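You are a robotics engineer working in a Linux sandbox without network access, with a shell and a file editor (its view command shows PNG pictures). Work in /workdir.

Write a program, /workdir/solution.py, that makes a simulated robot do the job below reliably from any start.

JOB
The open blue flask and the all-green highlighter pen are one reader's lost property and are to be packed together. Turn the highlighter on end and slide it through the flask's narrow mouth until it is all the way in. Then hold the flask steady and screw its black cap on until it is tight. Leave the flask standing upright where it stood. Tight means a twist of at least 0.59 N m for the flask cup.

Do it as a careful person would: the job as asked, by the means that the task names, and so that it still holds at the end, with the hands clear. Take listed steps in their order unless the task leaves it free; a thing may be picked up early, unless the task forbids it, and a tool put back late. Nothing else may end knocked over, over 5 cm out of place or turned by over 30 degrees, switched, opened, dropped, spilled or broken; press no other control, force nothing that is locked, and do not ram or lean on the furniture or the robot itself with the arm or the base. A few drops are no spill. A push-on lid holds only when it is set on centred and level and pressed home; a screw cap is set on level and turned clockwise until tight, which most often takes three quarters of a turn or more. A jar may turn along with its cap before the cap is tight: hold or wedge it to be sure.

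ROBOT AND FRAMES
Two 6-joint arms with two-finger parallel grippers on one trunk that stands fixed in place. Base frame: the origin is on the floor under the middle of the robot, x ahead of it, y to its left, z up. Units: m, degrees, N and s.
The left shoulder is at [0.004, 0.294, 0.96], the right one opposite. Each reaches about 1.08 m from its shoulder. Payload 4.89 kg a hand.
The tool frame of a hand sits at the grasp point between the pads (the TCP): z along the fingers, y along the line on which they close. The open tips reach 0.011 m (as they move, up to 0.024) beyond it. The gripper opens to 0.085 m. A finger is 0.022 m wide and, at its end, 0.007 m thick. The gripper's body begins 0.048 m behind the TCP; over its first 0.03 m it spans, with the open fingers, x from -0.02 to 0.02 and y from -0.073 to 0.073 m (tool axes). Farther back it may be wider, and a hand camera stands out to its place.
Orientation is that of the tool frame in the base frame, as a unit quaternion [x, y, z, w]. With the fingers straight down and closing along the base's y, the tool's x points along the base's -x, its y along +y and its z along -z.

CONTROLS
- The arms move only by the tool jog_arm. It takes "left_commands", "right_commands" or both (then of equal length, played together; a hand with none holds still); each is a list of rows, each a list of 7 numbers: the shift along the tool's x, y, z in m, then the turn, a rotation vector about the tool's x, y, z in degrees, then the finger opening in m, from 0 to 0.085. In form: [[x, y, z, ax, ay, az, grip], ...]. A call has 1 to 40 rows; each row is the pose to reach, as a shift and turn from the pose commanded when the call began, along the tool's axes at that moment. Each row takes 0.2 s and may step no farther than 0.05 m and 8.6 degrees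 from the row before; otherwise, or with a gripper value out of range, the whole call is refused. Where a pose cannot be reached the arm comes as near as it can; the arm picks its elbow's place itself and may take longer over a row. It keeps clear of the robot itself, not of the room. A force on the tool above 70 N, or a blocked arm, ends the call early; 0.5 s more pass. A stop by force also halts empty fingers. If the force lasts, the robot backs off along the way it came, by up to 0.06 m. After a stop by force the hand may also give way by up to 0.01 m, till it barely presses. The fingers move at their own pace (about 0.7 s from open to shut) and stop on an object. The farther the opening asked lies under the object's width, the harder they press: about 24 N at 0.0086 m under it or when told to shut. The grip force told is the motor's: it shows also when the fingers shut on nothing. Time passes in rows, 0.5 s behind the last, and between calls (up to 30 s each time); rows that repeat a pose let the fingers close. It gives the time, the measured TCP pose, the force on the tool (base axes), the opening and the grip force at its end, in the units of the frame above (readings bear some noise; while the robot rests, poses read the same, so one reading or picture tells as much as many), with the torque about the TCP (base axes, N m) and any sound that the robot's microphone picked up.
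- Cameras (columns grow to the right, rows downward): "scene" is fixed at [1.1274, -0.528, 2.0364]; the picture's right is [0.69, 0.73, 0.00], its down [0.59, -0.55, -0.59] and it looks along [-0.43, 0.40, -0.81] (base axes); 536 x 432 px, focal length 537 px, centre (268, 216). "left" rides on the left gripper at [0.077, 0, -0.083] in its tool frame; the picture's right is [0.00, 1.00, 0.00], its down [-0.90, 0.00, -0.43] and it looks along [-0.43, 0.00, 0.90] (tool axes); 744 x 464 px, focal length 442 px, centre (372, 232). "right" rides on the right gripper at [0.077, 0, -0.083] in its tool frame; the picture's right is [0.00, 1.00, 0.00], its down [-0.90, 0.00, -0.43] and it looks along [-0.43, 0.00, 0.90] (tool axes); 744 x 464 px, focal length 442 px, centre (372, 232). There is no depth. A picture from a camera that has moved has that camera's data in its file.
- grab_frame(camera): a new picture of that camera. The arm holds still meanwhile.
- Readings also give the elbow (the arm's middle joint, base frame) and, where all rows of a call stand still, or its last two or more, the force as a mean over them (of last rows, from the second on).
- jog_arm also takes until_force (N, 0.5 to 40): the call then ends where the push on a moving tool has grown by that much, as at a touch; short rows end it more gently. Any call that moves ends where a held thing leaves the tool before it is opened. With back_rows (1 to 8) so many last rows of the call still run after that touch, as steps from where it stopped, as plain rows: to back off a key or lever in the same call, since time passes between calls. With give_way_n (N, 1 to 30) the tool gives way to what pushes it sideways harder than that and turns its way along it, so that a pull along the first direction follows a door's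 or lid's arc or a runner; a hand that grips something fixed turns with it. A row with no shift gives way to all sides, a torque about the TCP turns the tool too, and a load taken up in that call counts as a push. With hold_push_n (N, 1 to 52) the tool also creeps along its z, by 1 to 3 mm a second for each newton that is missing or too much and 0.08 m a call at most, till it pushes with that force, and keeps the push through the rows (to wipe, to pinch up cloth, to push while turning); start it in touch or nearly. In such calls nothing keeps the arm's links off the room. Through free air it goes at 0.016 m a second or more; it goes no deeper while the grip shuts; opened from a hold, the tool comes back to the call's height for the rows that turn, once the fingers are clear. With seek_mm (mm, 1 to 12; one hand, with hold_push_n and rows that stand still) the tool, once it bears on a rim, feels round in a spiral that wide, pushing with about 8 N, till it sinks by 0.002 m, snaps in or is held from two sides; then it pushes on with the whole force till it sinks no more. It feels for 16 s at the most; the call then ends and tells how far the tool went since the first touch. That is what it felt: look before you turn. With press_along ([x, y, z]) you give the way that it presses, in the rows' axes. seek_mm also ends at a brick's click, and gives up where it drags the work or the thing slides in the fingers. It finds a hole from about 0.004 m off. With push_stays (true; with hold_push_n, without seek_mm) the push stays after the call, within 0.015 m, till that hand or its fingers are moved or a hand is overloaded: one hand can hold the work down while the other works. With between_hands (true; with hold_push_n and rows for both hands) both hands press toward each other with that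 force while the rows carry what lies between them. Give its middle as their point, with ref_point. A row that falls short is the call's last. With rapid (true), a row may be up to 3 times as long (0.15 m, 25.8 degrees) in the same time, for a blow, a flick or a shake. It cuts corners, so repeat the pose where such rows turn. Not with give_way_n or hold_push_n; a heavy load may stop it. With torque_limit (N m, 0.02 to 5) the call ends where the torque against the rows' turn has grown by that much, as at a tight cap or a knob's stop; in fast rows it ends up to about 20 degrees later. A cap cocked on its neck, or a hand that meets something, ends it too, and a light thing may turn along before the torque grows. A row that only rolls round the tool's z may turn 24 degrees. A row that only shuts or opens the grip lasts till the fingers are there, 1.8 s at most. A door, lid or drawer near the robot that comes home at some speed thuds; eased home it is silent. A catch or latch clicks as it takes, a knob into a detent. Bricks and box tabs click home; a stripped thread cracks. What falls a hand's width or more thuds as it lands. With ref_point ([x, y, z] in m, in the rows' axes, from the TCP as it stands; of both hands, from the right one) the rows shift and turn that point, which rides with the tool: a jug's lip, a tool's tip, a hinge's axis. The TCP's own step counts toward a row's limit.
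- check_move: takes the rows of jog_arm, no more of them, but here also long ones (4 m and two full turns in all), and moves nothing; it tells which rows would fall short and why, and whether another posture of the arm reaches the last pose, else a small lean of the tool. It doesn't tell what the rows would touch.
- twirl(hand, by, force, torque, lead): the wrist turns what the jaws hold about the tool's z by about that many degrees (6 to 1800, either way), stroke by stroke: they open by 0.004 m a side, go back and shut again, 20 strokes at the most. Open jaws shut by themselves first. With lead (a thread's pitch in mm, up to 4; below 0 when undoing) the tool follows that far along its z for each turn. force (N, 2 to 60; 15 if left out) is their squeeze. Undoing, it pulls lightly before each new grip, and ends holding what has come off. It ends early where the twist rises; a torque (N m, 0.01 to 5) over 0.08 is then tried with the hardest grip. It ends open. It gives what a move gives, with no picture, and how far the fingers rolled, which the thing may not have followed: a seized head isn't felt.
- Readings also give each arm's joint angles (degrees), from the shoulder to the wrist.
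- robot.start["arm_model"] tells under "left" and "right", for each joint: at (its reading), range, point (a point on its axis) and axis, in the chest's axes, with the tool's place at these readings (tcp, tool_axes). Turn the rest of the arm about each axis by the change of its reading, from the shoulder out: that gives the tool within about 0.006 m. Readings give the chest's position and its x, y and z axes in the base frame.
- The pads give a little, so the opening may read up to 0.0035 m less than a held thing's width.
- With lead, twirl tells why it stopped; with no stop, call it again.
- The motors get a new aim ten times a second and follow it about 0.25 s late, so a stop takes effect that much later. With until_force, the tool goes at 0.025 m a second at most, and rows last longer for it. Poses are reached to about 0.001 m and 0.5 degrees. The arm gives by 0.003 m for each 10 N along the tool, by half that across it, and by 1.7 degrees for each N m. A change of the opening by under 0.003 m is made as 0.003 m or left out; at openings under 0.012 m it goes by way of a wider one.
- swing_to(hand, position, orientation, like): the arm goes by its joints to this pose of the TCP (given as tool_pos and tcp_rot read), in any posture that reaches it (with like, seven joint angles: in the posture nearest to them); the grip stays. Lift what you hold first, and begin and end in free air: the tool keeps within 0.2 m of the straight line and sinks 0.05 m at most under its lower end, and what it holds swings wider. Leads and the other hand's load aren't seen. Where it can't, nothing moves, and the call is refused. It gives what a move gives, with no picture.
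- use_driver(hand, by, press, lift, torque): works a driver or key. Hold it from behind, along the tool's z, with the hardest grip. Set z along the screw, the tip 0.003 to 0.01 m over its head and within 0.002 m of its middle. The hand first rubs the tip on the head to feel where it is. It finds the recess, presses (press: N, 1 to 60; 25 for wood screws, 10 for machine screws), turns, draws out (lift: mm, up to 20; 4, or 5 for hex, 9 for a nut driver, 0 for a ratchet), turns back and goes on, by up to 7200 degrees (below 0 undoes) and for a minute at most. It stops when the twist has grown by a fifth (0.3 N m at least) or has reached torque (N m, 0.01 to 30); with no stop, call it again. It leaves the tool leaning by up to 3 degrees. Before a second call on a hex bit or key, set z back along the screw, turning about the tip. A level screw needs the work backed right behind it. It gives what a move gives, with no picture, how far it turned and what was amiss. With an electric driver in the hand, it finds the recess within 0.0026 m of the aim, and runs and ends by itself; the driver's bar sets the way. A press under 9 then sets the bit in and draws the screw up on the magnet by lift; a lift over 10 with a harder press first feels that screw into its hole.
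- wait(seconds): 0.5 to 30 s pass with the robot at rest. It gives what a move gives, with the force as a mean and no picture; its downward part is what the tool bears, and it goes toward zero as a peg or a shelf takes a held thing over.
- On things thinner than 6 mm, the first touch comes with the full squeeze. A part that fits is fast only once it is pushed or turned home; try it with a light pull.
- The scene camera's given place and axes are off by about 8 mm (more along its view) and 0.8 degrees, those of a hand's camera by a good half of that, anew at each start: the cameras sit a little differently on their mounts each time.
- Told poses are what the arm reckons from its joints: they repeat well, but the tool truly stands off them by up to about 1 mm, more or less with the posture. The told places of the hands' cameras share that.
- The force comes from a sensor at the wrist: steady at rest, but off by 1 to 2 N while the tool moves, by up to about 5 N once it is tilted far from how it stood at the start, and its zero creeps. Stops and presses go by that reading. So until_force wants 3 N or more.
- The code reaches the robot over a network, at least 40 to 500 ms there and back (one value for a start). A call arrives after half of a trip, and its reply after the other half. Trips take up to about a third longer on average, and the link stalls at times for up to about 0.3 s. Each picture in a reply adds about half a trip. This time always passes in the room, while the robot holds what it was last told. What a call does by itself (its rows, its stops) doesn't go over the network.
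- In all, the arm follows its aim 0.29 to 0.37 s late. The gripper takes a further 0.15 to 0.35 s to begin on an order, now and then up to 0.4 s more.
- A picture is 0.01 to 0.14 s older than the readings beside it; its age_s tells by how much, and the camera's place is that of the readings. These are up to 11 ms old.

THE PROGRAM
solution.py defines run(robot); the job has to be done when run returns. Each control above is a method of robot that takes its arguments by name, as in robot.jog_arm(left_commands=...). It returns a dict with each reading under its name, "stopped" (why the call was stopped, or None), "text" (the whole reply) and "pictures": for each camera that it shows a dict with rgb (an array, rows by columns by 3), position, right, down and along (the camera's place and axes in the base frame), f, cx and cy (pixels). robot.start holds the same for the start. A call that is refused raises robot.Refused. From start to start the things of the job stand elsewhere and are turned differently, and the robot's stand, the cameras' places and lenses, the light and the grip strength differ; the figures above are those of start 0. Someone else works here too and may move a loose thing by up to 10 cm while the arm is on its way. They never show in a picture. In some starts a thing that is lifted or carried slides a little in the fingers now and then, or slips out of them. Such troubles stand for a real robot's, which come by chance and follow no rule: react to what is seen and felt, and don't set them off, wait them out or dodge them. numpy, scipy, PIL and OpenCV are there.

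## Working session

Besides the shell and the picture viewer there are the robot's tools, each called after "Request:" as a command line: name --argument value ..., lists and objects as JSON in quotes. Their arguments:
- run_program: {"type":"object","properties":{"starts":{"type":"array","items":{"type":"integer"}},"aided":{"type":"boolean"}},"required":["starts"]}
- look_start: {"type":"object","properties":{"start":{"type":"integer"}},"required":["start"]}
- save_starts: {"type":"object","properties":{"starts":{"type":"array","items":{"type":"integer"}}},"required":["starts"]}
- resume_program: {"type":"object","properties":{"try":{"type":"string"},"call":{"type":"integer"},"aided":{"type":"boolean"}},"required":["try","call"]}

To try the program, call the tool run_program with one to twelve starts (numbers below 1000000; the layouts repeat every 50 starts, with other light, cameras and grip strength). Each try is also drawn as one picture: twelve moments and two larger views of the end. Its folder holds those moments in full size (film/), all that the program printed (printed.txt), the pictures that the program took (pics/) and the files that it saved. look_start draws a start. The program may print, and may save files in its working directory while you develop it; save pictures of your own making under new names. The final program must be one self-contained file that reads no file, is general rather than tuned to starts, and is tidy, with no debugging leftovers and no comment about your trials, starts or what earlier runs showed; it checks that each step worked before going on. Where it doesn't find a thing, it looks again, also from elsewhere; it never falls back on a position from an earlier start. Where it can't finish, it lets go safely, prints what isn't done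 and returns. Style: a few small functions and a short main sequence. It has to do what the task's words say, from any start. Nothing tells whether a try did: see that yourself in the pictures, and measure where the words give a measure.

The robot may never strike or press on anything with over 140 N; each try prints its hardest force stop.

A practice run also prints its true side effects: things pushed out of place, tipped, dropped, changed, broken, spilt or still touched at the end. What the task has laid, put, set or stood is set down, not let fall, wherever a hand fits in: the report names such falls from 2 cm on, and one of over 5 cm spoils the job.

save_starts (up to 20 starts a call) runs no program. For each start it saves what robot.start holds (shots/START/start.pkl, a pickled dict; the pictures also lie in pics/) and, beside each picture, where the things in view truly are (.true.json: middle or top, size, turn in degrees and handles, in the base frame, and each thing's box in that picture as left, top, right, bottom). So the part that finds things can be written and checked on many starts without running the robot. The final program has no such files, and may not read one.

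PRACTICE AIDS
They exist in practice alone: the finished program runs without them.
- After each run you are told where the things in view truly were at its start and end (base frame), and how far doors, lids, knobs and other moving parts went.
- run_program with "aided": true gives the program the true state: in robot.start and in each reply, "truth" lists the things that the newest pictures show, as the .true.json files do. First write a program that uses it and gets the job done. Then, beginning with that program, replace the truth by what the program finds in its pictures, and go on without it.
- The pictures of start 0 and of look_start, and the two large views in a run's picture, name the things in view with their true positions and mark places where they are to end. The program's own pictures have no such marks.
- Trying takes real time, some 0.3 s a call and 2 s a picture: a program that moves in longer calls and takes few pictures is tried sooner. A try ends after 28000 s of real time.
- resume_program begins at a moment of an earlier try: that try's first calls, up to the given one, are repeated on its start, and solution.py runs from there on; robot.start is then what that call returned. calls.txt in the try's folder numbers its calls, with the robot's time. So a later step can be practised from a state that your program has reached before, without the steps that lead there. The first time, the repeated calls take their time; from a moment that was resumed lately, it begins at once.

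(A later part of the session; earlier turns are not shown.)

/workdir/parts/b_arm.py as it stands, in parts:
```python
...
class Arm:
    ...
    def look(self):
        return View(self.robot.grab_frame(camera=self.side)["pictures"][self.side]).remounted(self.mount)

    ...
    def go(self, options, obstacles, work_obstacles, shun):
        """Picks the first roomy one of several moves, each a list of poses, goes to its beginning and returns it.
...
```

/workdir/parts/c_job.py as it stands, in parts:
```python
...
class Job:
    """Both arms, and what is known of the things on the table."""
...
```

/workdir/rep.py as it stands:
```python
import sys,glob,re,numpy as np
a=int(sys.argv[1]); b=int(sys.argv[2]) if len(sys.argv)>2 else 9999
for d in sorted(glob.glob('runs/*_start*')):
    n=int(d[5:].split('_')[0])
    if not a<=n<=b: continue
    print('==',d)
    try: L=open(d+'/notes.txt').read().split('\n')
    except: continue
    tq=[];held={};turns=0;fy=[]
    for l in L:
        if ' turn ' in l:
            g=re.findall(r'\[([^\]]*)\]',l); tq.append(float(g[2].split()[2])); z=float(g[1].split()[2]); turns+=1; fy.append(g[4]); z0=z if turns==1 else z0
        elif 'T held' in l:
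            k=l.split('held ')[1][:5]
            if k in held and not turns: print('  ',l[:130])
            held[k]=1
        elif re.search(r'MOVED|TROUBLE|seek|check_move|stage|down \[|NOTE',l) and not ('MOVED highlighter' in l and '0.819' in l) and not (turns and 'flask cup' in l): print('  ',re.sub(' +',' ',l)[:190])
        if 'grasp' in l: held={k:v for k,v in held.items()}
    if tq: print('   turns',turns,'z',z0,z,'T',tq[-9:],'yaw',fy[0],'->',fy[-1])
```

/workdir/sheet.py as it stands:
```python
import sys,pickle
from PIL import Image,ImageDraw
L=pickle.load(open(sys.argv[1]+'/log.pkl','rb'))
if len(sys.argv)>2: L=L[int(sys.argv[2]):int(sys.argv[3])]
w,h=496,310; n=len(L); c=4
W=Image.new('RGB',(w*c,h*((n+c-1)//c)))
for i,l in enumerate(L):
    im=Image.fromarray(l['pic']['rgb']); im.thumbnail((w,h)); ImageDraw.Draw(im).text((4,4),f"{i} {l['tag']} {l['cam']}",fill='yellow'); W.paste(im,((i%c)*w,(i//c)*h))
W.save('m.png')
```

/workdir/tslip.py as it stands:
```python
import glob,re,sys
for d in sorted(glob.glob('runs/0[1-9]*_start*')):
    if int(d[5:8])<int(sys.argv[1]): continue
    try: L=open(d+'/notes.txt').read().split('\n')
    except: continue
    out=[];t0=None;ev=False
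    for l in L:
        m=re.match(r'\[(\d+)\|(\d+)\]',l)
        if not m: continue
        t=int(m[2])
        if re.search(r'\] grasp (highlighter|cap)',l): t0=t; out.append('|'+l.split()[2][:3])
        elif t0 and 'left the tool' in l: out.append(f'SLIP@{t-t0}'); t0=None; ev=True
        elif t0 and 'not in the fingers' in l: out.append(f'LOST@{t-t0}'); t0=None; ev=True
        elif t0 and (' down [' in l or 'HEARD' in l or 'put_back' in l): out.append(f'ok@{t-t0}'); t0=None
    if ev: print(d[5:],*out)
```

```bash
cd /workdir && python rep.py 25 | cut -c1-175; python tslip.py 25
```

```text
== runs/025_start12
   [24|51] T MOVED highlighter [0.411 0.239 0.758] yaw 9.0 tilt 90 from [0.411 0.292 0.758] L [0.4222, 0.296, 0.778] R [0.4191, -0.4988, 1.1822]
   [25|51] TROUBLE the highlighter has been moved
   [98|200] stage [ 0.6192 -0.0498 0.75 ] 0.6688
   [101|208] down [ 0.0003 -0.0002 0.0069]
   [108|224]   T held flask cup [-0.0082  0.3013  0.6994] tilt 0 pitch 0.1 z 0.986
   turns 34 z 0.9866 0.9852 T [0.07, 0.06, 0.21, 0.28, 0.31, 0.58, 0.7, 0.77, 0.91] yaw -90.0, -117.0 -> -92.0, -97.0
== runs/025_start16
   [24|54] T MOVED highlighter [0.297 0.003 0.758] yaw -64.0 tilt 36 from [0.306 0.097 0.758] L [0.3109, 0.0929, 0.7775] R [0.4191, -0.5002, 1.1802]
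   [25|54] TROUBLE the highlighter has been moved
   [88|192] T MOVED vacuum flask [ 0.276 -0.09 0.877] yaw -63.0 tilt 1 from [ 0.274 -0.089 0.876] L [0.2787, -0.0821, 0.8805] R [0.0277, -0.1497, 1.1735]
   [101|221] stage [ 0.2782 -0.0907 0.75 ] 0.6604
   [104|230] down [-0.0007 -0.0003 0.0072]
   [111|249]   T held flask cup [-1.0257  0.6459  1.1919] tilt 0 pitch -0.2 z 0.986
   turns 34 z 0.987 0.9837 T [0.09, 0.09, 0.25, 0.37, 0.48, 0.62, 0.7, 0.75, 0.71] yaw -62.0, 147.0 -> -63.0, 170.0
== runs/025_start17
   [72|151] stage [ 0.8228 -0.1369 0.75 ] 0.6312
   [75|156] down [ 0.0001 -0.0001 0.0568]
   [76|163] seek [ 0.0011 -0.0015 0.0074]
   [77|164] down [ 0.001 -0.0016 0.0074]
   [84|181] T MOVED vacuum flask [ 0.824 -0.139 0.877] yaw 114.0 tilt 1 from [ 0.824 -0.141 0.876] L [0.8204, -0.1378, 0.8792] R [0.823, -0.1368, 0.9871]
   [84|181]   T held flask cup [2.1623 0.8744 1.1   ] tilt 1 pitch -0.0 z 0.986
   turns 35 z 0.9869 0.9859 T [0.09, 0.2, 0.31, 0.42, 0.51, 0.6, 0.71, 0.86, 0.95] yaw 114.0, -104.0 -> 111.0, -87.0
== runs/025_start18
   [33|73]   T held highlighter [ 1.4995 -0.2785 24.412 ] tilt 31 pitch 10.0 z 1.085
   [71|160]   T held flask cup [ 1.406  -0.2984  2.9923] tilt 6 pitch -10.0 z 1.085
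   [72|160] stage [ 0.3978 -0.2281 0.75 ] 0.7188
   [73|162]   T held flask cup [-0.4736  0.4294  6.114 ] tilt 7 pitch -10.2 z 1.061
   [75|166] down [-0.0004 0.0004 0.0665]
   [76|177] seek [-0.0015 0.0008 0.0128]
   [77|178] down [-0.0015 0.0009 0.0128]
   [84|196]   T held flask cup [-2.7768 -0.6977 -0.1127] tilt 1 pitch -0.2 z 0.986
   [87|201] T MOVED vacuum flask [ 0.397 -0.228 0.877] yaw -89.0 tilt 1 from [ 0.395 -0.229 0.876] L [0.3942, -0.2238, 0.8807] R [0.3982, -0.2287, 0.9854]
   turns 34 z 0.9857 0.9852 T [0.06, 0.09, 0.23, 0.34, 0.41, 0.55, 0.7, 0.76, 0.84] yaw -89.0, -146.0 -> -90.0, -126.0
== runs/025_start19
   [25|58] T MOVED highlighter [0.32 0.484 0.758] yaw -96.0 tilt 54 from [0.364 0.444 0.758] L [0.3619, 0.4473, 0.7782] R [0.4193, -0.4997, 1.1795]
   [26|58] TROUBLE the highlighter has been moved
   [56|123] T MOVED highlighter [0.318 0.486 0.758] yaw -96.0 tilt 54 from [0.318 0.484 0.759] L [0.3197, 0.5126, 0.823] R [0.4212, -0.4999, 1.1804]
   [56|123] TROUBLE the left hand was stopped short
   [83|186]   T held highlighter [19.9081 -0.2199 27.586 ] tilt 48 pitch -20.2 z 0.759
   [106|236] check_move no: row 10, 11, 12, 13, 14, 15, 16, 17, 18 (row 10: the arm would meet the robot's body; short by 0.008 m and 8.0 degrees; another posture of the arm r
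   [128|292]   T held flask cup [-0.9092 -0.1232  1.0041] tilt 0 pitch 0.3 z 1.098
   [129|292] stage [ 0.4195 -0.1368 0.75 ] 0.7479
   [132|301] down [-0.0006 0.0007 0.0072]
   [139|319]   T held flask cup [ 0.0928  0.3007 -0.4012] tilt 0 pitch -0.0 z 0.986
   [181|395] T MOVED vacuum flask [ 0.419 -0.134 0.877] yaw 138.0 tilt 0 from [ 0.418 -0.137 0.876] L [0.4173, -0.1304, 0.8808] R [0.419, -0.1351, 0.9804]
   [187|407] T MOVED vacuum flask [ 0.417 -0.132 0.877] yaw 134.0 tilt 0 from [ 0.419 -0.134 0.877] L [0.4167, -0.1307, 0.8808] R [0.4178, -0.1337, 0.9805]
   turns 38 z 0.9855 0.9801 T [0.46, 0.57, 0.64, 0.62, 0.73, 0.54, 0.65, 0.73, 0.95] yaw 144.0, -165.0 -> 134.0, -154.0
== runs/025_start21
   [49|106] check_move no: row 7, 8, 9, 10, 11, 12, 13, 14, 15, 16, 17, 18, 19, 20, 21 (row 7: the arm would meet the robot's body; short by 0.003 m and 5.0 degrees; another p
   [71|158] stage [ 0.3711 -0.141 0.75 ] 0.7417
   [74|166] down [-0.0004 -0.0003 0.007 ]
   [81|185]   T held flask cup [ 0.8309 -0.5628 -0.4928] tilt 0 pitch -0.3 z 0.986
   turns 35 z 0.9853 0.9854 T [0.09, 0.23, 0.25, 0.37, 0.5, 0.55, 0.82, 0.88, 1.0] yaw -179.0, -153.0 -> 179.0, -135.0
== runs/025_start23
   [31|66]   T held highlighter [-0.3995  0.1832 22.3503] tilt 36 pitch 5.7 z 1.086
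   [49|99] check_move no: row 7, 8, 9, 10, 11, 12, 13, 14, 15, 16, 17, 18, 19, 20, 21 (row 7: the arm would meet the robot's body; short by 0.004 m and 5.0 degrees; another po
   [70|150]   T held flask cup [-2.9555  0.4313  2.6417] tilt 3 pitch -20.1 z 1.096
   [71|153]   T held flask cup [-5.8654 -0.3453  5.7217] tilt 6 pitch -20.3 z 1.067
   [72|153] stage [ 0.3773 -0.0707 0.75 ] 0.7729
   [75|160] down [ 0.0001 -0.0001 0.0374]
   [76|169] seek [0.0003 0.0005 0.0127]
   [77|170] down [0.0001 0.0006 0.0126]
   [84|190]   T held flask cup [ 0.9209 -0.0292  0.5011] tilt 0 pitch -0.1 z 0.986
   turns 34 z 0.9863 0.985 T [0.07, 0.06, 0.21, 0.38, 0.48, 0.55, 0.74, 0.83, 0.85] yaw -105.0, 152.0 -> -107.0, 172.0
== runs/025_start25
   [27|54]   T held highlighter [-8.4709  0.1657 21.9236] tilt 8 pitch -20.1 z 0.815
   [60|123] T MOVED vacuum flask [ 0.657 -0.23 0.877] yaw -74.0 tilt 0 from [ 0.655 -0.23 0.876] L [0.6537, -0.2246, 0.8802] R [0.4722, -0.4058, 1.172]
   [70|144] T MOVED flask cup [ 0.719 -0.402 0.783] yaw -112.0 tilt 0 from [ 0.72 -0.4 0.843] L [0.6538, -0.2246, 0.8802] R [0.7192, -0.3996, 1.0158]
   [70|144] TROUBLE the right hand was stopped short
   [111|231]   T held flask cup [ 0.819  -0.5852  1.4956] tilt 0 pitch 0.2 z 0.783
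   [115|238] stage [ 0.658 -0.2297 0.75 ] 0.675
   [118|246] down [-0.0005 -0.0008 0.0071]
   [125|262]   T held flask cup [-0.3649  0.1965  0.6988] tilt 0 pitch -0.2 z 0.986
   [168|330] T MOVED vacuum flask [ 0.658 -0.228 0.877] yaw -78.0 tilt 0 from [ 0.657 -0.23 0.877] L [0.6559, -0.2243, 0.8805] R [0.6578, -0.2288, 0.9811]
   [174|344] T MOVED vacuum flask [ 0.656 -0.229 0.877] yaw -77.0 tilt 0 from [ 0.658 -0.228 0.877] L [0.6544, -0.2246, 0.8805] R [0.4203, -0.5007, 1.1787]
   turns 36 z 0.9865 0.9811 T [0.24, 0.08, 0.29, 0.41, 0.59, 0.65, 0.76, 0.82, 0.9] yaw -74.0, -167.0 -> -78.0, -150.0
== runs/025_start35
   [32|62]   T held highlighter [-4.5275  0.0533 21.4944] tilt 25 pitch 7.7 z 1.088
   [37|73]   T held highlighter [-3.218   0.2446 23.3772] tilt 88 pitch 70.2 z 1.021
   [71|142] T MOVED flask cup [ 0.891 -0.439 0.789] yaw 153.0 tilt 94 from [ 0.82 -0.301 0.843] L [0.842, -0.0511, 0.8806] R [0.8194, -0.3007, 1.0983]
   [71|142] TROUBLE the right hand was stopped short
   [115|226] TROUBLE the cap is not to be seen
   [157|300] TROUBLE the cap is not to be seen
   [202|379] TROUBLE the cap is not to be seen
   [246|455] TROUBLE the cap is not to be seen
   [290|532] TROUBLE the cap is not to be seen
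== runs/025_start37
   [12|18] check_move no: row 5, 6, 7, 8, 9, 10, 11 (row 5: the arm would meet the other arm; short by 0.007 m and 0.0 degrees; no clear posture reaches the last pose from her
   [26|48] T MOVED highlighter [0.385 0.503 0.759] yaw 44.0 tilt 18 from [0.404 0.563 0.758] L [0.4111, 0.5712, 0.7853] R [0.4182, -0.5, 1.1812]
   [28|50] TROUBLE the highlighter has been moved
   [63|119] check_move no: row 23, 24, 25, 26, 27, 28, 29, 30, 31, 32, 33, 34, 35, 36, 37, 38, 39 (row 23: the arm would meet the robot's body; short by 0.011 m and 8.0 degree
   [106|217] stage [0.4265 0.3242 0.75 ] 0.6688
   [109|223] down [0.0004 0.0002 0.057 ]
   [110|230] seek [-0.0004 -0.0019 0.0067]
   [111|231] down [-0.0005 -0.0018 0.0066]
   [118|250]   T held flask cup [ 0.0003 -0.0066  0.8   ] tilt 0 pitch 0.0 z 0.986
   [157|314] T MOVED vacuum flask [0.426 0.323 0.877] yaw 66.0 tilt 0 from [0.428 0.323 0.876] L [0.425, 0.327, 0.8804] R [0.4267, 0.3228, 0.9853]
   turns 32 z 0.9866 0.9853 T [0.06, 0.07, 0.07, 0.08, 0.19, 0.67, 0.81, 0.92, 0.94] yaw 68.0, -31.0 -> 66.0, -14.0
== runs/025_start38
   [26|50] T MOVED highlighter [0.756 0.319 0.758] yaw 106.0 tilt 54 from [0.82 0.313 0.758] L [0.8238, 0.308, 0.7781] R [0.4208, -0.4998, 1.1808]
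   [27|50] TROUBLE the highlighter has been moved
   [104|205] stage [0.7594 0.0137 0.75 ] 0.6479
   [107|212] down [-0.0006 -0. 0.0068]
   [114|229]   T held flask cup [1.5892 0.2703 0.5014] tilt 0 pitch 0.0 z 0.986
   [135|258] T MOVED vacuum flask [0.76 0.014 0.877] yaw 90.0 tilt 0 from [0.76 0.012 0.876] L [0.756, 0.0149, 0.88] R [0.7604, 0.0128, 0.9835]
   turns 36 z 0.9863 0.9808 T [0.24, 0.21, 0.37, 0.46, 0.53, 0.66, 0.83, 0.91, 0.98] yaw 90.0, -121.0 -> 89.0, -104.0
== runs/025_start45
   [25|47] T MOVED highlighter [0.805 0.374 0.758] yaw 53.0 tilt 54 from [0.771 0.311 0.758] L [0.7755, 0.3141, 0.7777] R [0.4216, -0.5005, 1.1814]
   [26|47] TROUBLE the highlighter has been moved
   [100|195] stage [0.7722 0.0831 0.75 ] 0.5938
   [103|203] down [ 0.0004 -0.0003 0.0067]
   [109|218]   T held flask cup [ 0.6188 -0.13   -0.2003] tilt 0 pitch 0.0 z 0.986
   turns 36 z 0.9857 0.9789 T [0.23, 0.11, 0.36, 0.3, 0.28, 0.65, 0.67, 0.84, 0.78] yaw 144.0, -76.0 -> 140.0, -60.0
025_start19 |hig SLIP@1 |hig ok@30 |cap ok@17
025_start25 |hig ok@25 |cap SLIP@4 |cap ok@15
025_start35 |hig ok@25 |cap SLIP@4
```

View /workdir/runs/025_start35/film.png

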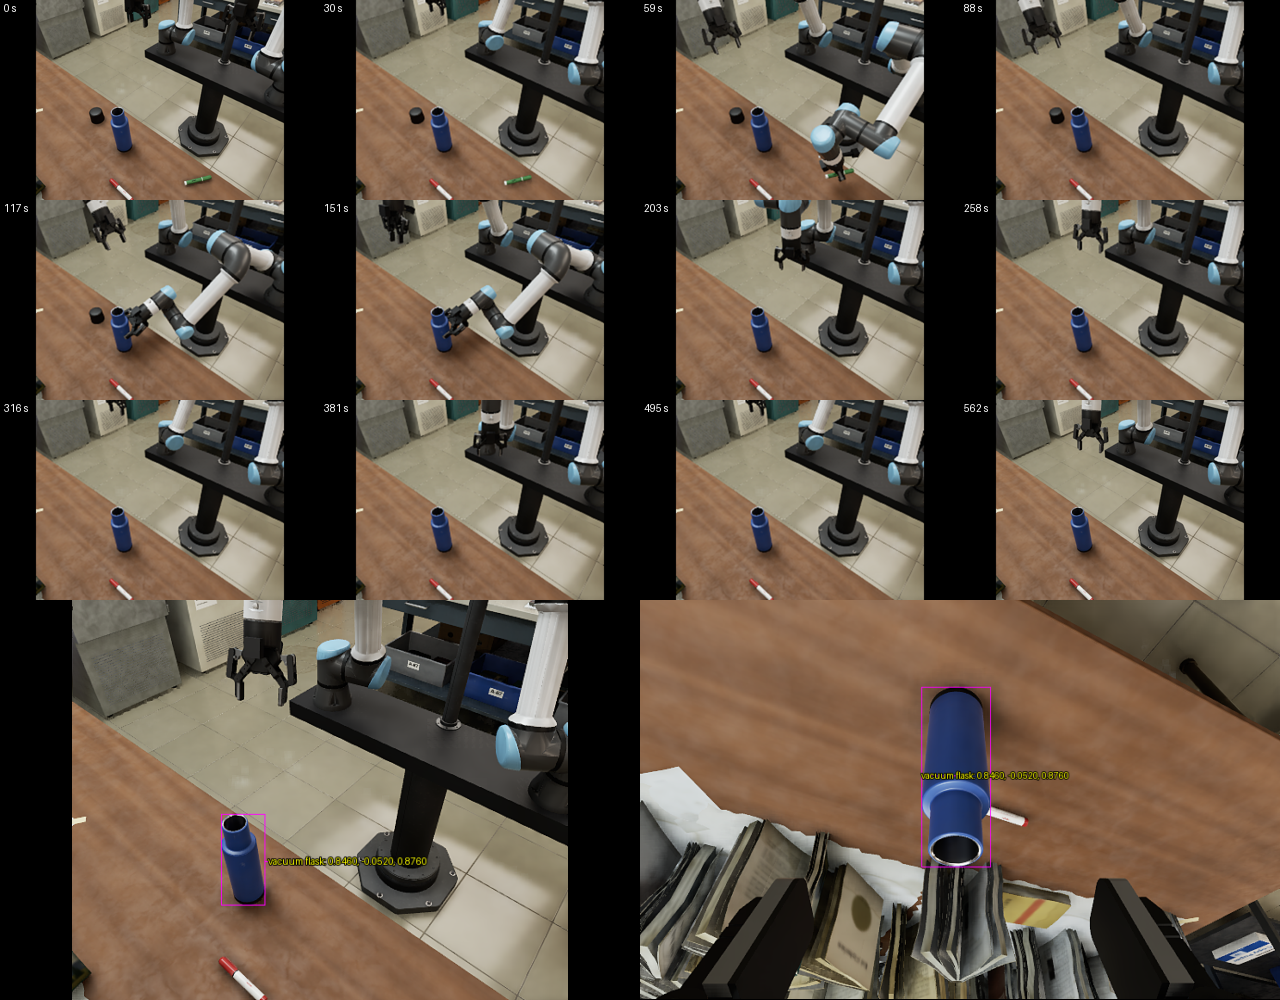

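```bash
cd /workdir && python - <<'E'
import pickle
L=pickle.load(open('runs/025_start35/log.pkl','rb'))
k=[i for i,l in enumerate(L) if int(l['tag'].split()[0])>71][0]; print(k)
for l in L[k:k+12]: print(l['tag'],[(t['centre'],t['tilt']) for t in l['truth'] if t['name']=='flask cup'])
import os; os.system(f'python sheet.py runs/025_start35 {k} {k+12}')
E
```

```text
17
87 succeeds/take_stock/cap_is_on []
90 find/search/look_down_on []
93 find/search/look_down_on []
96 find/search/leads []
99 search/leads/look_down_on []
102 search/leads/look_down_on []
105 search/leads/look_down_on []
108 search/leads/look_down_on []
111 search/leads/look_down_on []
115 search/leads/look_down_on []
129 succeeds/take_stock/cap_is_on []
132 find/search/look_down_on []
```

View /workdir/m.png

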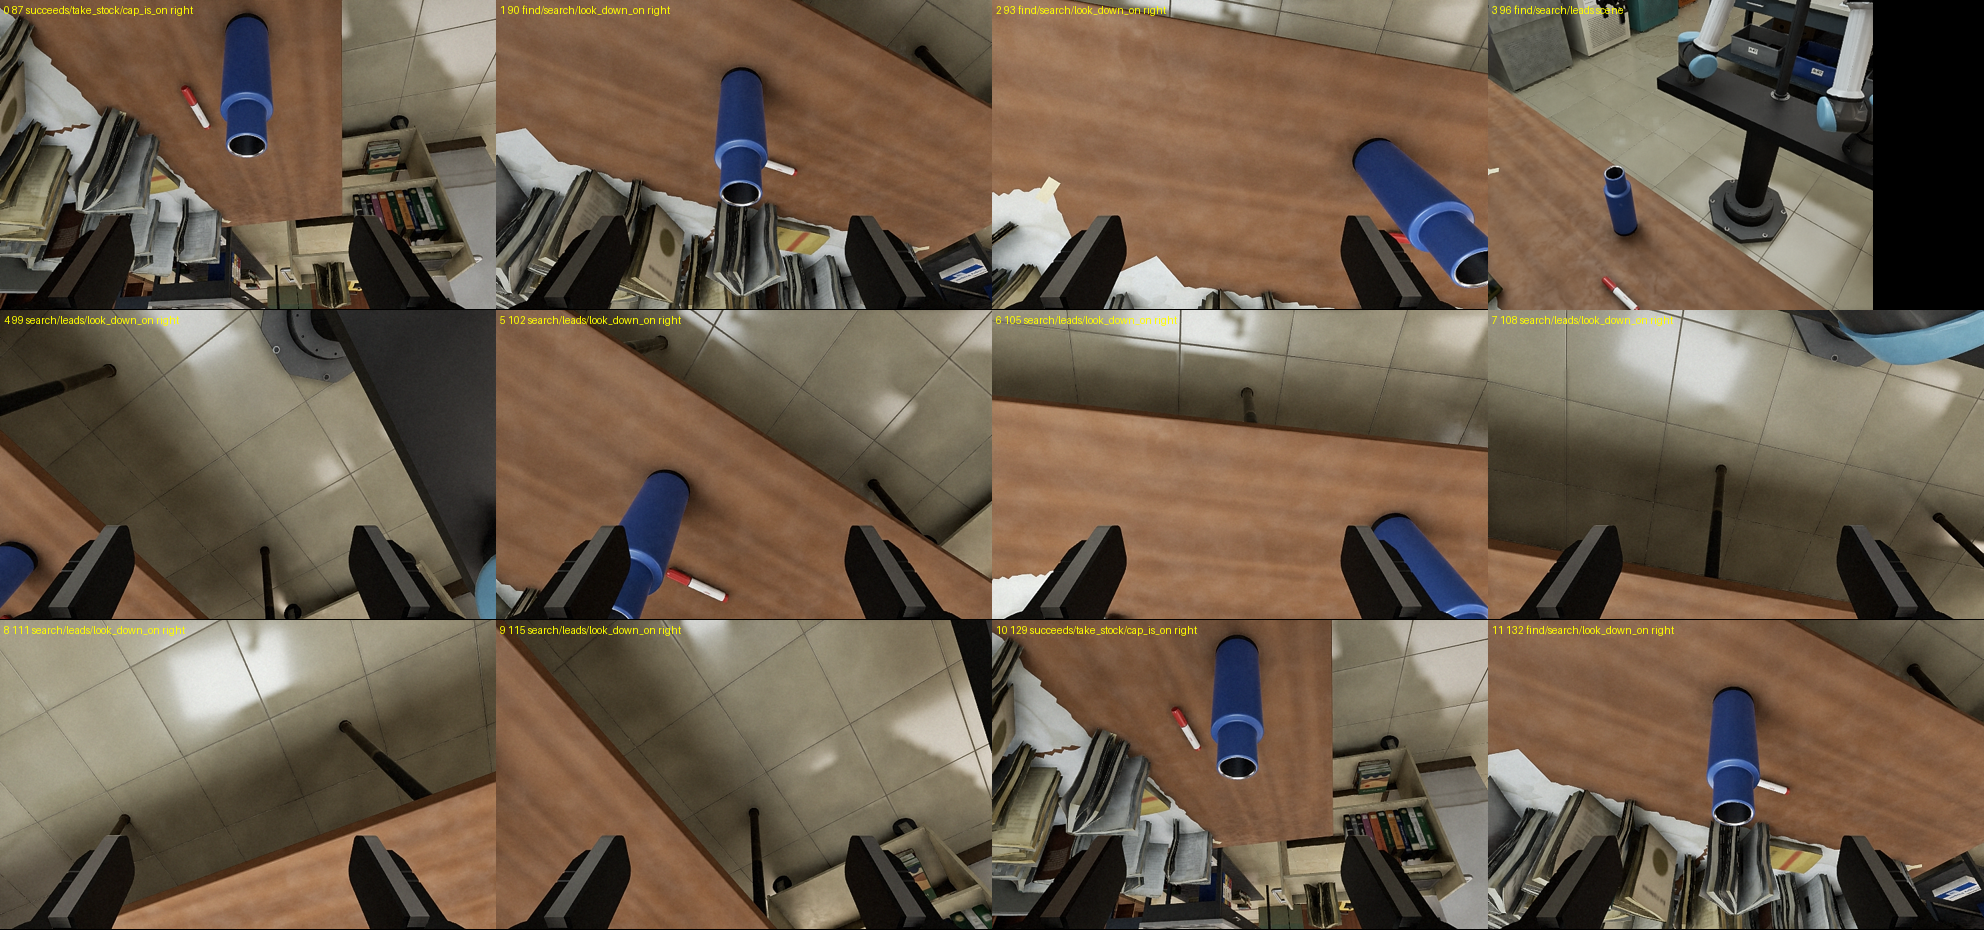

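```bash
cd /workdir && cat parts/a_sight.py parts/b_arm.py parts/c_job.py parts/z_dev.py > solution.py; cat >> solution.py <<'E'
def inner(robot):
    job = Job(robot); arm = job.right
    job.places['flask'] = np.array([0.846, -0.052, 0.75, 0, 0])
    for p in ([0.7, -0.6, 1.25, -30, 20], [0.6, -0.75, 1.25, -70, 25], [0.75, -0.4, 1.25, 0, 20]):
        job.go(arm, [[np.array(p)]]); arm.look()
E
```

```text
(no output)
```

Request:
resume_program --try "025_start35" --call 95 --aided true

```text
start 35: the program ran to its end; ended at 206 s after 9 calls; force stops 0; side effects: none; picture: runs/026_start35/film.png
truly, at the start (base frame, m): highlighter middle [0.763, 0.324, 0.758], turned 144.0 degrees; vacuum flask middle [0.846, -0.052, 0.876], turned -36.0 degrees
truly, at the end (base frame, m): highlighter middle [0.844, -0.054, 0.819], turned -34.0 degrees; vacuum flask middle [0.846, -0.052, 0.876], turned -36.0 degrees
```

```bash
cd /workdir && cat runs/026_start35/notes.txt | cut -c1-150; python sheet.py runs/026_start35; grep -B3 -A3 "left the tool" runs/025_start35/notes.txt | cut -c1-200
```

```text
[0|193]   T at highlighter [ 0.844 -0.054  0.819] yaw -34.0 tilt 90
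[0|193]   T at vacuum flask [ 0.846 -0.052  0.876] yaw -36.0 tilt 0
[2|197] go right inner [  0.7   -0.6    1.25 -30.    20.  ]
[5|201] go right inner [  0.6   -0.75   1.25 -70.    25.  ]
[8|206] go right inner [ 0.75 -0.4   1.25  0.   20.  ]
[67|135] unmoved cap 0.3 [-0.0001 -0.      0.      0.      0.    ]
[68|138]   T held flask cup [-0.6346  0.517   2.2428] tilt 0 pitch 15.0 z 0.783
[68|138] grasp cap 0.0729
[71|142] STOP stopped in row 10 (right hand): the held thing left the tool; the commanded
[71|142] HEARD thud
[71|142]   T MOVED flask cup [ 0.891 -0.439  0.789] yaw 153.0 tilt 94 from [ 0.82  -0.301  0.843] L [0.842, -0.0511, 0.8806] R [0.8194, -0.3007, 1.0983]
[71|142] TROUBLE the right hand was stopped short
```

View /workdir/m.png

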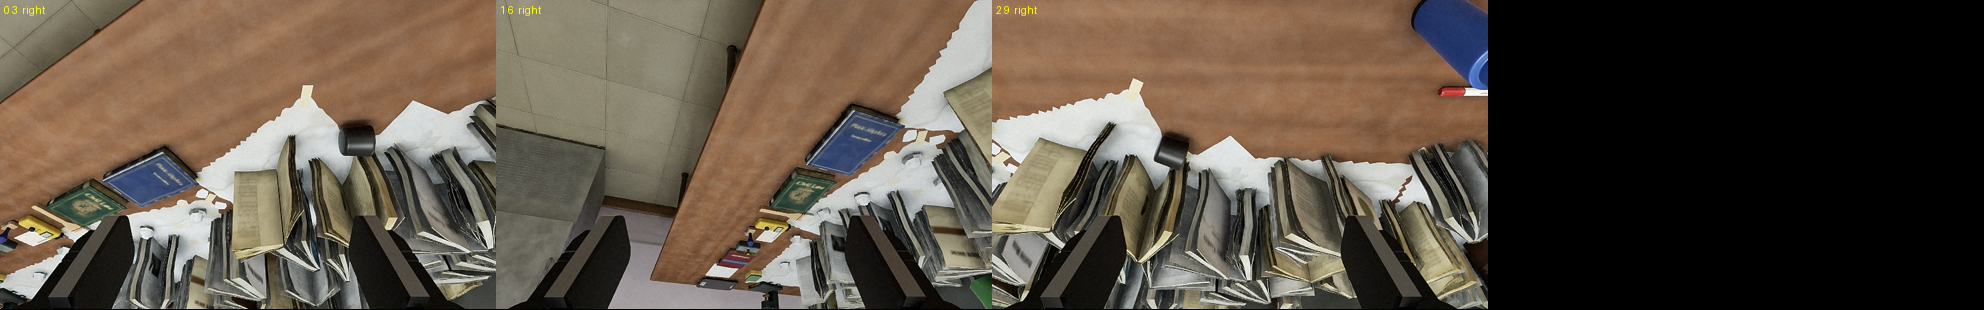

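```bash
cd /workdir && grep " turn " runs/025_start19/notes.txt | tail -14 | cut -c1-190; python - <<'E'
import pickle,glob
for d in sorted(glob.glob('runs/025*')+glob.glob('runs/017*')):
    L=pickle.load(open(d+'/log.pkl','rb'))
    f=[l['reply']['left_finger_force'] for l in L if l['tag'].endswith('set_cap_on')]
    g=[l['reply']['right_finger_force'] for l in L if l['tag'].endswith('set_cap_on')]
    print(d[5:],f,g,end=' | ')
E
```

```text
[171|379] turn [  0.4199  -0.137    0.986  157.1553   0.0454] [-0.07 -0.02  0.06] [-1.7 -0.4  7.2] [144.0, -93.0]
[172|381] turn [  0.4198  -0.1372   0.9859 145.3055   0.0684] [-0.04  0.12  0.08] [-1.1 -0.6  7.8] [144.0, -105.0]
[173|382] turn [  0.4197  -0.1374   0.9858 133.3318   0.0908] [-0.03  0.1   0.06] [-1.2 -0.8  7. ] [144.0, -117.0]
[174|384] turn [  0.4195  -0.1372   0.9857 121.8462   0.0557] [-0.01 -0.01  0.25] [-2.1 -1.2  7.1] [144.0, -129.0]
[175|385] turn [  0.4195  -0.1371   0.9855 118.8191   0.018 ] [-0.1   0.26  0.38] [-5.6 -4.  29.3] [143.0, -132.0]
[176|387] turn [  0.4192  -0.1373   0.9854 116.2441   0.0843] [-0.01  0.18  0.46] [-6.4 -3.9 29.3] [143.0, -134.0]
[177|388] turn [  0.4191  -0.1373   0.9849 113.2555   0.1588] [-0.13  0.28  0.57] [-5.  -3.3 28.7] [143.0, -137.0]
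[178|390] turn [  0.4192  -0.1372   0.9835 110.3636   0.3476] [-0.01  0.21  0.64] [-6.1 -3.8 27.4] [143.0, -139.0]
[179|392] turn [  0.4192  -0.1372   0.9815 107.4055   0.2958] [-0.02  0.21  0.62] [-6.1 -3.8 27.6] [143.0, -140.0]
[180|393] turn [  0.4193  -0.1366   0.9803 104.7017   0.3913] [-0.01  0.26  0.73] [-8.  -3.1 27.6] [142.0, -142.0]
[181|395] turn [  0.419   -0.1351   0.9804 101.2839   0.4839] [0.21 0.3  0.54] [-9.3  1.3 29.5] [138.0, -145.0]
[182|397] turn [ 0.4195 -0.1341  0.9802 98.4359  0.3863] [0.14 0.3  0.65] [-5.9  3.5 31.6] [135.0, -148.0]
[183|398] turn [ 0.4199 -0.1341  0.9801 95.8372  0.3923] [0.19 0.22 0.73] [-6.6  5.1 28.4] [134.0, -151.0]
[184|400] turn [ 0.42   -0.1341  0.9801 92.916   0.3988] [ 0.05 -0.01  0.95] [-4.8  3.7 28.2] [134.0, -154.0]
017_start11 [29.9] [28.6] | 017_start12 [35.6, 36.2] [35.0, 35.8] | 017_start13 [] [] | 017_start14 [35.6] [34.0] | 017_start15 [34.1] [33.4] | 017_start17 [] [] | 017_start20 [33.4] [33.8] | 017_start22 [43.4] [42.8] | 017_start24 [24.9] [21.3] | 017_start35 [] [] | 017_start37 [] [] | 017_start45 [] [] | 025_start12 [35.1] [35.4] | 025_start16 [43.0] [42.2] | 025_start17 [28.8] [29.2] | 025_start18 [36.9] [35.2] | 025_start19 [32.4] [32.7] | 025_start21 [42.8] [43.3] | 025_start23 [36.1] [35.1] | 025_start25 [22.0] [21.7] | 025_start35 [] [] | 025_start37 [35.0] [35.9] | 025_start38 [24.6] [24.6] | 025_start45 [23.9] [22.7] | 
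```

```bash
cd /workdir && cat mk.sh && wc parts/* && cat parts/a_sight.py
```

```text
cd /workdir; cat parts/a_sight.py parts/b_arm.py parts/c_job.py parts/z_dev.py > solution.py; for a in "$@"; do echo "$a" >> solution.py; done; python -c "import ast;ast.parse(open('solution.py').read())"
  287  1778 14262 parts/a_sight.py
  210  1217 10478 parts/b_arm.py
  428  2412 21940 parts/c_job.py
   68   386  3415 parts/z_dev.py
  993  5793 50095 total
"""Slide the green highlighter into the blue flask, then screw the flask's black cap on tight.

The left hand carries the highlighter and steadies the flask. The right hand watches the flask and handles the cap.
A hand's pose is (x, y, z, yaw, pitch): pitch 0 points the fingers down, pitch 90 points them level along the yaw.
A thing's place is (x, y, z, yaw, tip): the point under its middle, and how far its top is tipped toward the yaw.
"""
import copy
from collections import namedtuple

import cv2
import numpy as np
from scipy.linalg import block_diag
from scipy.spatial.transform import Rotation

TABLE = 0.75
FLASK_HEIGHT = 0.253
CAP_SLID_ON, CAP_SCREWED_ON = 0.204, 0.199
PEN_RADIUS, PEN_GREEN_LENGTH = 0.0085, 0.111
UP, LEVEL = np.eye(3)[2], np.eye(3)[:2]


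class Trouble(Exception):
    """A step did not go as it should."""


def require(condition, complaint):
    if not condition:
        raise Trouble(complaint)


def heading(yaw):
    return np.array([np.cos(np.radians(yaw)), np.sin(np.radians(yaw)), 0.0])


def bearing(vector):
    return np.degrees(np.arctan2(vector[1], vector[0]))


def apart(one, other):
    return np.linalg.norm(one[:2] - other[:2])


def at_height(place, height):
    return np.r_[place[:2], TABLE + height]


def tool_axes(yaw, pitch):
    return Rotation.from_euler("ZY", np.stack([yaw, -pitch], -1), degrees=True).as_matrix() * [-1, 1, -1]


# ---------------------------------------------------------------- seeing

def rings(*profile):
    """Points on a turned solid, given as (radius, height) pairs."""
    return np.array([radius * heading(yaw) + height * UP for radius, height in profile for yaw in range(0, 360, 4)])


def stack(radius, heights):
    """Balls (x, y, z, radius) on an upright line."""
    return np.array([(0, 0, height, radius) for height in heights])


# A shape has the widths at which the fingers hold it, balls that cover it, and contours. Each contour is a convex
# solid with the mix of red, green and blue that rises on crossing its outline outwards.
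Shape = namedtuple("Shape", "name colour widths balls contours")
FLASK = Shape("flask", "blue", (0.068, 0.08), np.vstack([stack(0.04, np.arange(0.03, 0.19, 0.03)), stack(0.032, [0.232])]),
              [(rings((0.038, 0.013), (0.038, 0.190), (0.0355, 0.194)), (1, 0, -1)),
               (rings((0.0273, 0.21), (0.0273, 0.2523), (0.0263, 0.2533)), (1, 0, -1)),
               (rings((0.0248, 0.2532)), (-1, 0, 1)),
               (rings((0.0226, 0.2522)), (1, 0, 0))])
CAP = Shape("cap", "black", (0.064, 0.08), stack(0.043, [0.03]),
            [(rings((0.0375, 0.001), (0.0375, 0.011), (0.0342, 0.0583), (0.0327, 0.0618), (0.0292, 0.0636),
                    (0.015, 0.0655)), (1, 0, -0.5))])
PEN = Shape("highlighter", "green", (0.012, 0.022), stack(0.012, np.linspace(-0.055, 0.055, 5)),
            [(rings((0.0075, -0.0555), (0.0084, -0.053), (0.0084, 0.053), (0.0075, 0.0555)), (1, -2, 1))])
CAPPED_FLASK = FLASK._replace(contours=[FLASK.contours[0], (CAP.contours[0][0] + CAP_SCREWED_ON * UP, (1, 0, -0.5))])
UPTURNED_CAP = CAP._replace(contours=[(CAP.contours[0][0] * [1, 1, -1] + 0.066 * UP, (1, 0, -0.5)),
                                      (rings((0.03, 0.066)), (-0.4, 0, 1))])


def laid(shape, place):
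    """The shape tipped over as at a place."""
    if place[4] in (0, 180):
        return UPTURNED_CAP if place[4] else shape
    turn, (points, mix) = Rotation.from_euler("ZY", place[3:], degrees=True), shape.contours[0]
    middle, lift = (points.min(0) + points.max(0)) / 2, points[:, 0].max() * UP
    return shape._replace(balls=np.c_[turn.apply(shape.balls[:, :3] - middle) + lift, shape.balls[:, 3]],
                          contours=[(turn.apply(points - middle) + lift, mix)])


def balls_over(shape, place):
    return laid(shape, place).balls + np.r_[place[:3], 0]


class View:
    """A picture with its camera."""

    def __init__(self, picture):
        self.rgb = cv2.GaussianBlur(picture["rgb"].astype(np.float32), (0, 0), 1.0)
        self.origin = np.array(picture["position"])
        self.axes = np.array([picture["right"], picture["down"], picture["along"]]).T
        self.focal, self.centre = picture["f"], np.array([picture["cx"], picture["cy"]]) - 0.5

    def remounted(self, change):
        view = copy.copy(self)
        view.origin = self.origin + self.axes @ change[:3]
        view.axes = self.axes @ Rotation.from_rotvec(change[3:]).as_matrix()
        return view

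    def project(self, points):
        local = (points - self.origin) @ self.axes
        return self.centre + self.focal * local[:, :2] / np.maximum(local[:, 2:], 0.01)

    def cast(self, pixels, height):
        """Where the rays of these pixels meet a level plane."""
        rays = np.c_[(pixels - self.centre) / self.focal, np.ones(len(pixels))] @ self.axes.T
        return self.origin + rays * (height - self.origin[2]) / np.minimum(rays[:, 2:], -1e-3)

    def mask(self, colour):
        red, green, blue = self.rgb.transpose(2, 0, 1) + 4
        wood = (red > 1.12 * green) & (red > 1.3 * blue) & (green > 0.9 * blue)
        level = np.median(red[wood]) if wood.any() else 100
        masks = {"wood": wood,
                 "blue": (blue > 1.4 * red) & (blue > 1.25 * green),
                 "green": (green > 1.15 * red) & (green > 1.2 * blue),
                 "black": (red - blue < 0.2 * level) & (np.maximum(red, blue) < 0.8 * level) & (blue < 1.4 * red)}
        return masks[colour].astype(np.uint8)

    def fill(self, pixels):
        hull = cv2.convexHull(np.rint(pixels).astype(np.int32))
        return cv2.fillConvexPoly(np.zeros(self.rgb.shape[:2], np.uint8), hull, 1)

    def wood_round(self, region):
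        """The share of table top in a band round a region."""
        band = cv2.dilate(region, np.ones((13, 13))) > cv2.dilate(region, np.ones((5, 5)))
        return self.mask("wood")[band].mean() if band.any() else 0.0


def blobs(mask, least):
    count, labels, stats, _ = cv2.connectedComponentsWithStats(mask)
    return [np.argwhere(labels == k)[:, ::-1] for k in range(1, count) if stats[k, cv2.CC_STAT_AREA] >= least]


def in_workspace(place):
    return 0.12 < place[0] < 1.05 and abs(place[1]) < 0.9


def match_silhouette(view, solid, region, place):
    """Slides a solid over the table till it covers a region best; gives the overlap and the place."""
    def overlap(at):
        pixels = view.project(solid + at)
        shown = view.fill(pixels)
        cut_off = max(0, cv2.contourArea(cv2.convexHull(pixels.astype(np.float32))) - np.count_nonzero(shown))
        return np.count_nonzero(shown & region) / (np.count_nonzero(shown | region) + 0.3 * cut_off)

    for step in (0.04, 0.02, 0.01, 0.005, 0.002):
        place = max((place + step * np.array([i, j, 0]) for i in (0, -1, 1) for j in (0, -1, 1)), key=overlap)
    return overlap(place), place


def spot_upright(view, shape):
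    """Yields (score, place) for each blob that could be the shape standing on the table."""
    solid = np.vstack([points[::3] for points, _ in shape.contours])
    middle = solid[:, 2].max() / 2
    for pixels in blobs(cv2.morphologyEx(view.mask(shape.colour), cv2.MORPH_OPEN, np.ones((3, 3))), 100):
        place = view.cast(pixels.mean(0)[None], TABLE + middle)[0] - middle * UP
        if in_workspace(place):
            overlap, place = match_silhouette(view, solid, view.fill(pixels), place)
            wood = view.wood_round(view.fill(view.project(solid + place)))
            yield overlap * (wood if shape is CAP else 0.7 + 0.3 * wood), np.r_[place, 0, 0]


def spot_pen(view):
    """Yields (score, place) for each green blob that could be the highlighter lying on the table."""
    gap = int(0.008 * view.focal / (view.origin[2] - TABLE)) // 2 * 2 + 3
    for pixels in blobs(cv2.morphologyEx(view.mask("green"), cv2.MORPH_CLOSE, np.ones((gap, gap))), 25):
        points = view.cast(pixels, TABLE + PEN_RADIUS)
        middle = points.mean(0)
        if in_workspace(middle):
            _, spread, axes = np.linalg.svd(points - middle, full_matrices=False)
            length, width = spread[:2] * np.sqrt(12 / len(points))
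            likeness = 1 - 8 * abs(length - PEN_GREEN_LENGTH) - 20 * abs(width - 2 * PEN_RADIUS)
            wood = view.wood_round(view.fill(pixels))
            yield likeness * (0.45 + 0.55 * wood), np.r_[middle[:2], TABLE, bearing(axes[0]), 90]


def spot(views, shape):
    """The rough places of a thing in these views, the likeliest first."""
    found = [hit for view in views for hit in (spot_pen(view) if shape is PEN else spot_upright(view, shape))]
    return [place for score, place in sorted(found, key=lambda hit: -hit[0]) if score > 0.45]


def placed(points, pose):
    return Rotation.from_rotvec(pose[3:6]).apply(points) + pose[:3]


def outline(view, points, pose):
    """Evenly spread points of a solid that lie on its outline in a view."""
    pixels = view.project(placed(points, pose))
    hull = cv2.convexHull(pixels.astype(np.float32), returnPoints=False)[:, 0]
    hull = np.r_[hull, hull[0]]
    way = np.r_[0, np.cumsum(np.linalg.norm(np.diff(pixels[hull], axis=0), axis=1))]
    stations = np.linspace(0, way[-1], 120, endpoint=False)
    return np.stack([np.interp(stations, way, values) for values in points[hull].T], 1)


def edges(view, contour, pose, span):
    """Looks across a contour's outline for edges; gives the solid's points, their edge pixels and the normals."""
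    points = outline(view, contour[0], pose)
    pixels = view.project(placed(points, pose))
    tangents = np.roll(pixels, -1, 0) - np.roll(pixels, 1, 0)
    normals = tangents[:, ::-1] * [1, -1] / (np.linalg.norm(tangents, axis=1, keepdims=True) + 1e-9)
    offsets = np.arange(-span - 1, span + 1.1, 0.25)
    grid = (pixels[:, None] + offsets[:, None] * normals[:, None]).astype(np.float32)
    profiles = cv2.remap(view.rgb @ np.float32(contour[1]), grid, None, cv2.INTER_LINEAR, borderValue=np.nan)
    slopes = np.nan_to_num(profiles[:, 8:] - profiles[:, :-8])
    peaks = slopes.max(1)
    weights = np.maximum(slopes - 0.8 * peaks[:, None], 1e-9)
    shifts = weights @ offsets[4:-4] / weights.sum(1)
    clear = (peaks > max(4, 0.35 * np.percentile(peaks, 80))) & (np.abs(shifts) < span - 0.5)
    return points[clear], (pixels + shifts[:, None] * normals)[clear], normals[clear]


def misses(views, marks, state):
    """By how many pixels a shape misses the edges that were found, view by view."""
    return [np.concatenate([np.sum((view.remounted(state[6:]).project(placed(points, state)) - pixels) * normals, 1)
                            for points, pixels, normals in found]) for view, found in zip(views, marks)]


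def leeway(shifts, turns=(), mount=()):
    """The ways in which a fit may stray: the thing's shifts and turns, and changes of the camera on its mount."""
    return block_diag(np.reshape(shifts, (-1, 3)), np.reshape(turns, (-1, 3)), np.reshape(mount, (-1, 6)))


def fit(views, shape, position, ways, spans=(20, 10, 5, 3)):
    """Fits a shape to its edges; gives its pose, the camera's change and the share of edges met in the worst view."""
    guess = np.r_[position[:3], np.zeros(9)]
    state, strays = guess, np.zeros(len(ways))
    for span in spans:
        marks = [[edges(view.remounted(state[6:]), contour, state, span) for contour in shape.contours] for view in views]
        for _ in range(4):
            miss = np.concatenate(misses(views, marks, state))
            slopes = np.array([np.concatenate(misses(views, marks, state + 1e-3 * way)) - miss for way in ways]) / 1e-3
            weighted = slopes / (span ** 2 / 2 + 18 * miss ** 2)
            strays -= np.linalg.solve(weighted @ slopes.T + np.eye(len(ways)), weighted @ miss + strays)
            state = guess + strays @ ways
    met = min(np.sum(np.abs(miss) < 1.2) for miss in misses(views, marks, state))
    return state[:6], state[6:], met / (120 * len(shape.contours))


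def refine(view, shape, place):
    """Fits a thing on the table from a rough place; gives the share of edges met and the exact place."""
    ways = leeway(np.diag([0.1, 0.1, 0.005]), 0.3 * UP * (place[4] != 180)) if place[4] else leeway(0.1 * LEVEL)
    pose, _, share = fit([view], laid(shape, place), place, ways)
    return share, np.r_[pose[:2], TABLE, place[3] + np.degrees(pose[5]), place[4]]


def measure(view, shape):
    """The exact place of a thing in a near view, or None. The cap may lie any way up."""
    for rough in spot([view], shape)[:2]:
        lies = [(0, 0), (0, 180), *((yaw, 90) for yaw in range(0, 360, 30))] if shape is CAP else [rough[3:]]
        share, place = max((refine(view, shape, np.r_[rough[:3], lie]) for lie in lies), key=lambda hit: hit[0])
        note("measure", shape.name, place, share)
        if share > 0.35:
            return place
    return None


def clutter_round(view, shape, place):
    """Balls over whatever hides the table near a thing: low ones for all, columns for what is bulky and behind it."""
    thing = view.fill(view.project(laid(shape, place).contours[0][0] + place[:3]))
    hidden = ((view.mask("wood") | view.mask("blue") | cv2.dilate(thing, np.ones((15, 15)))) == 0).astype(np.uint8)
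    low, bulky = (view.cast(np.argwhere(cv2.erode(hidden, np.ones((size, size)))[::step, ::step])[:, ::-1] * step, TABLE)
                  for size, step in ((5, 6), (41, 20)))
    balls = [(*foot[:2], TABLE + 0.01, 0.002) for foot in low if apart(foot, place) < 0.08]
    balls += [(*foot[:2], TABLE + height, 0.03) for foot in bulky for height in np.arange(0.03, 0.24, 0.045)
              if apart(foot, place) < 0.35 and foot[0] > place[0] - 0.03]
    return np.reshape(balls, (-1, 4))


def bare_spots(view, place):
    """Places round the cap where the table is bare for a hand's width round."""
    bare = view.mask("wood") | view.fill(view.project(rings((0.052, 0), (0.052, 0.075)) + place[:3]))
    bare[[0, -1]], bare[:, [0, -1]] = 0, 0
    spots = [place[:3]] + [place[:3] + far * heading(yaw) for far in (0.08, 0.16, 0.24, 0.31) for yaw in range(0, 360, 20)]
    shares = [bare[view.fill(view.project(rings((0.07, 0)) + spot)) > 0] for spot in spots]
    return [spot for spot, share in zip(spots, shares) if share.size and share.mean() > 0.99] or spots[:1]
```

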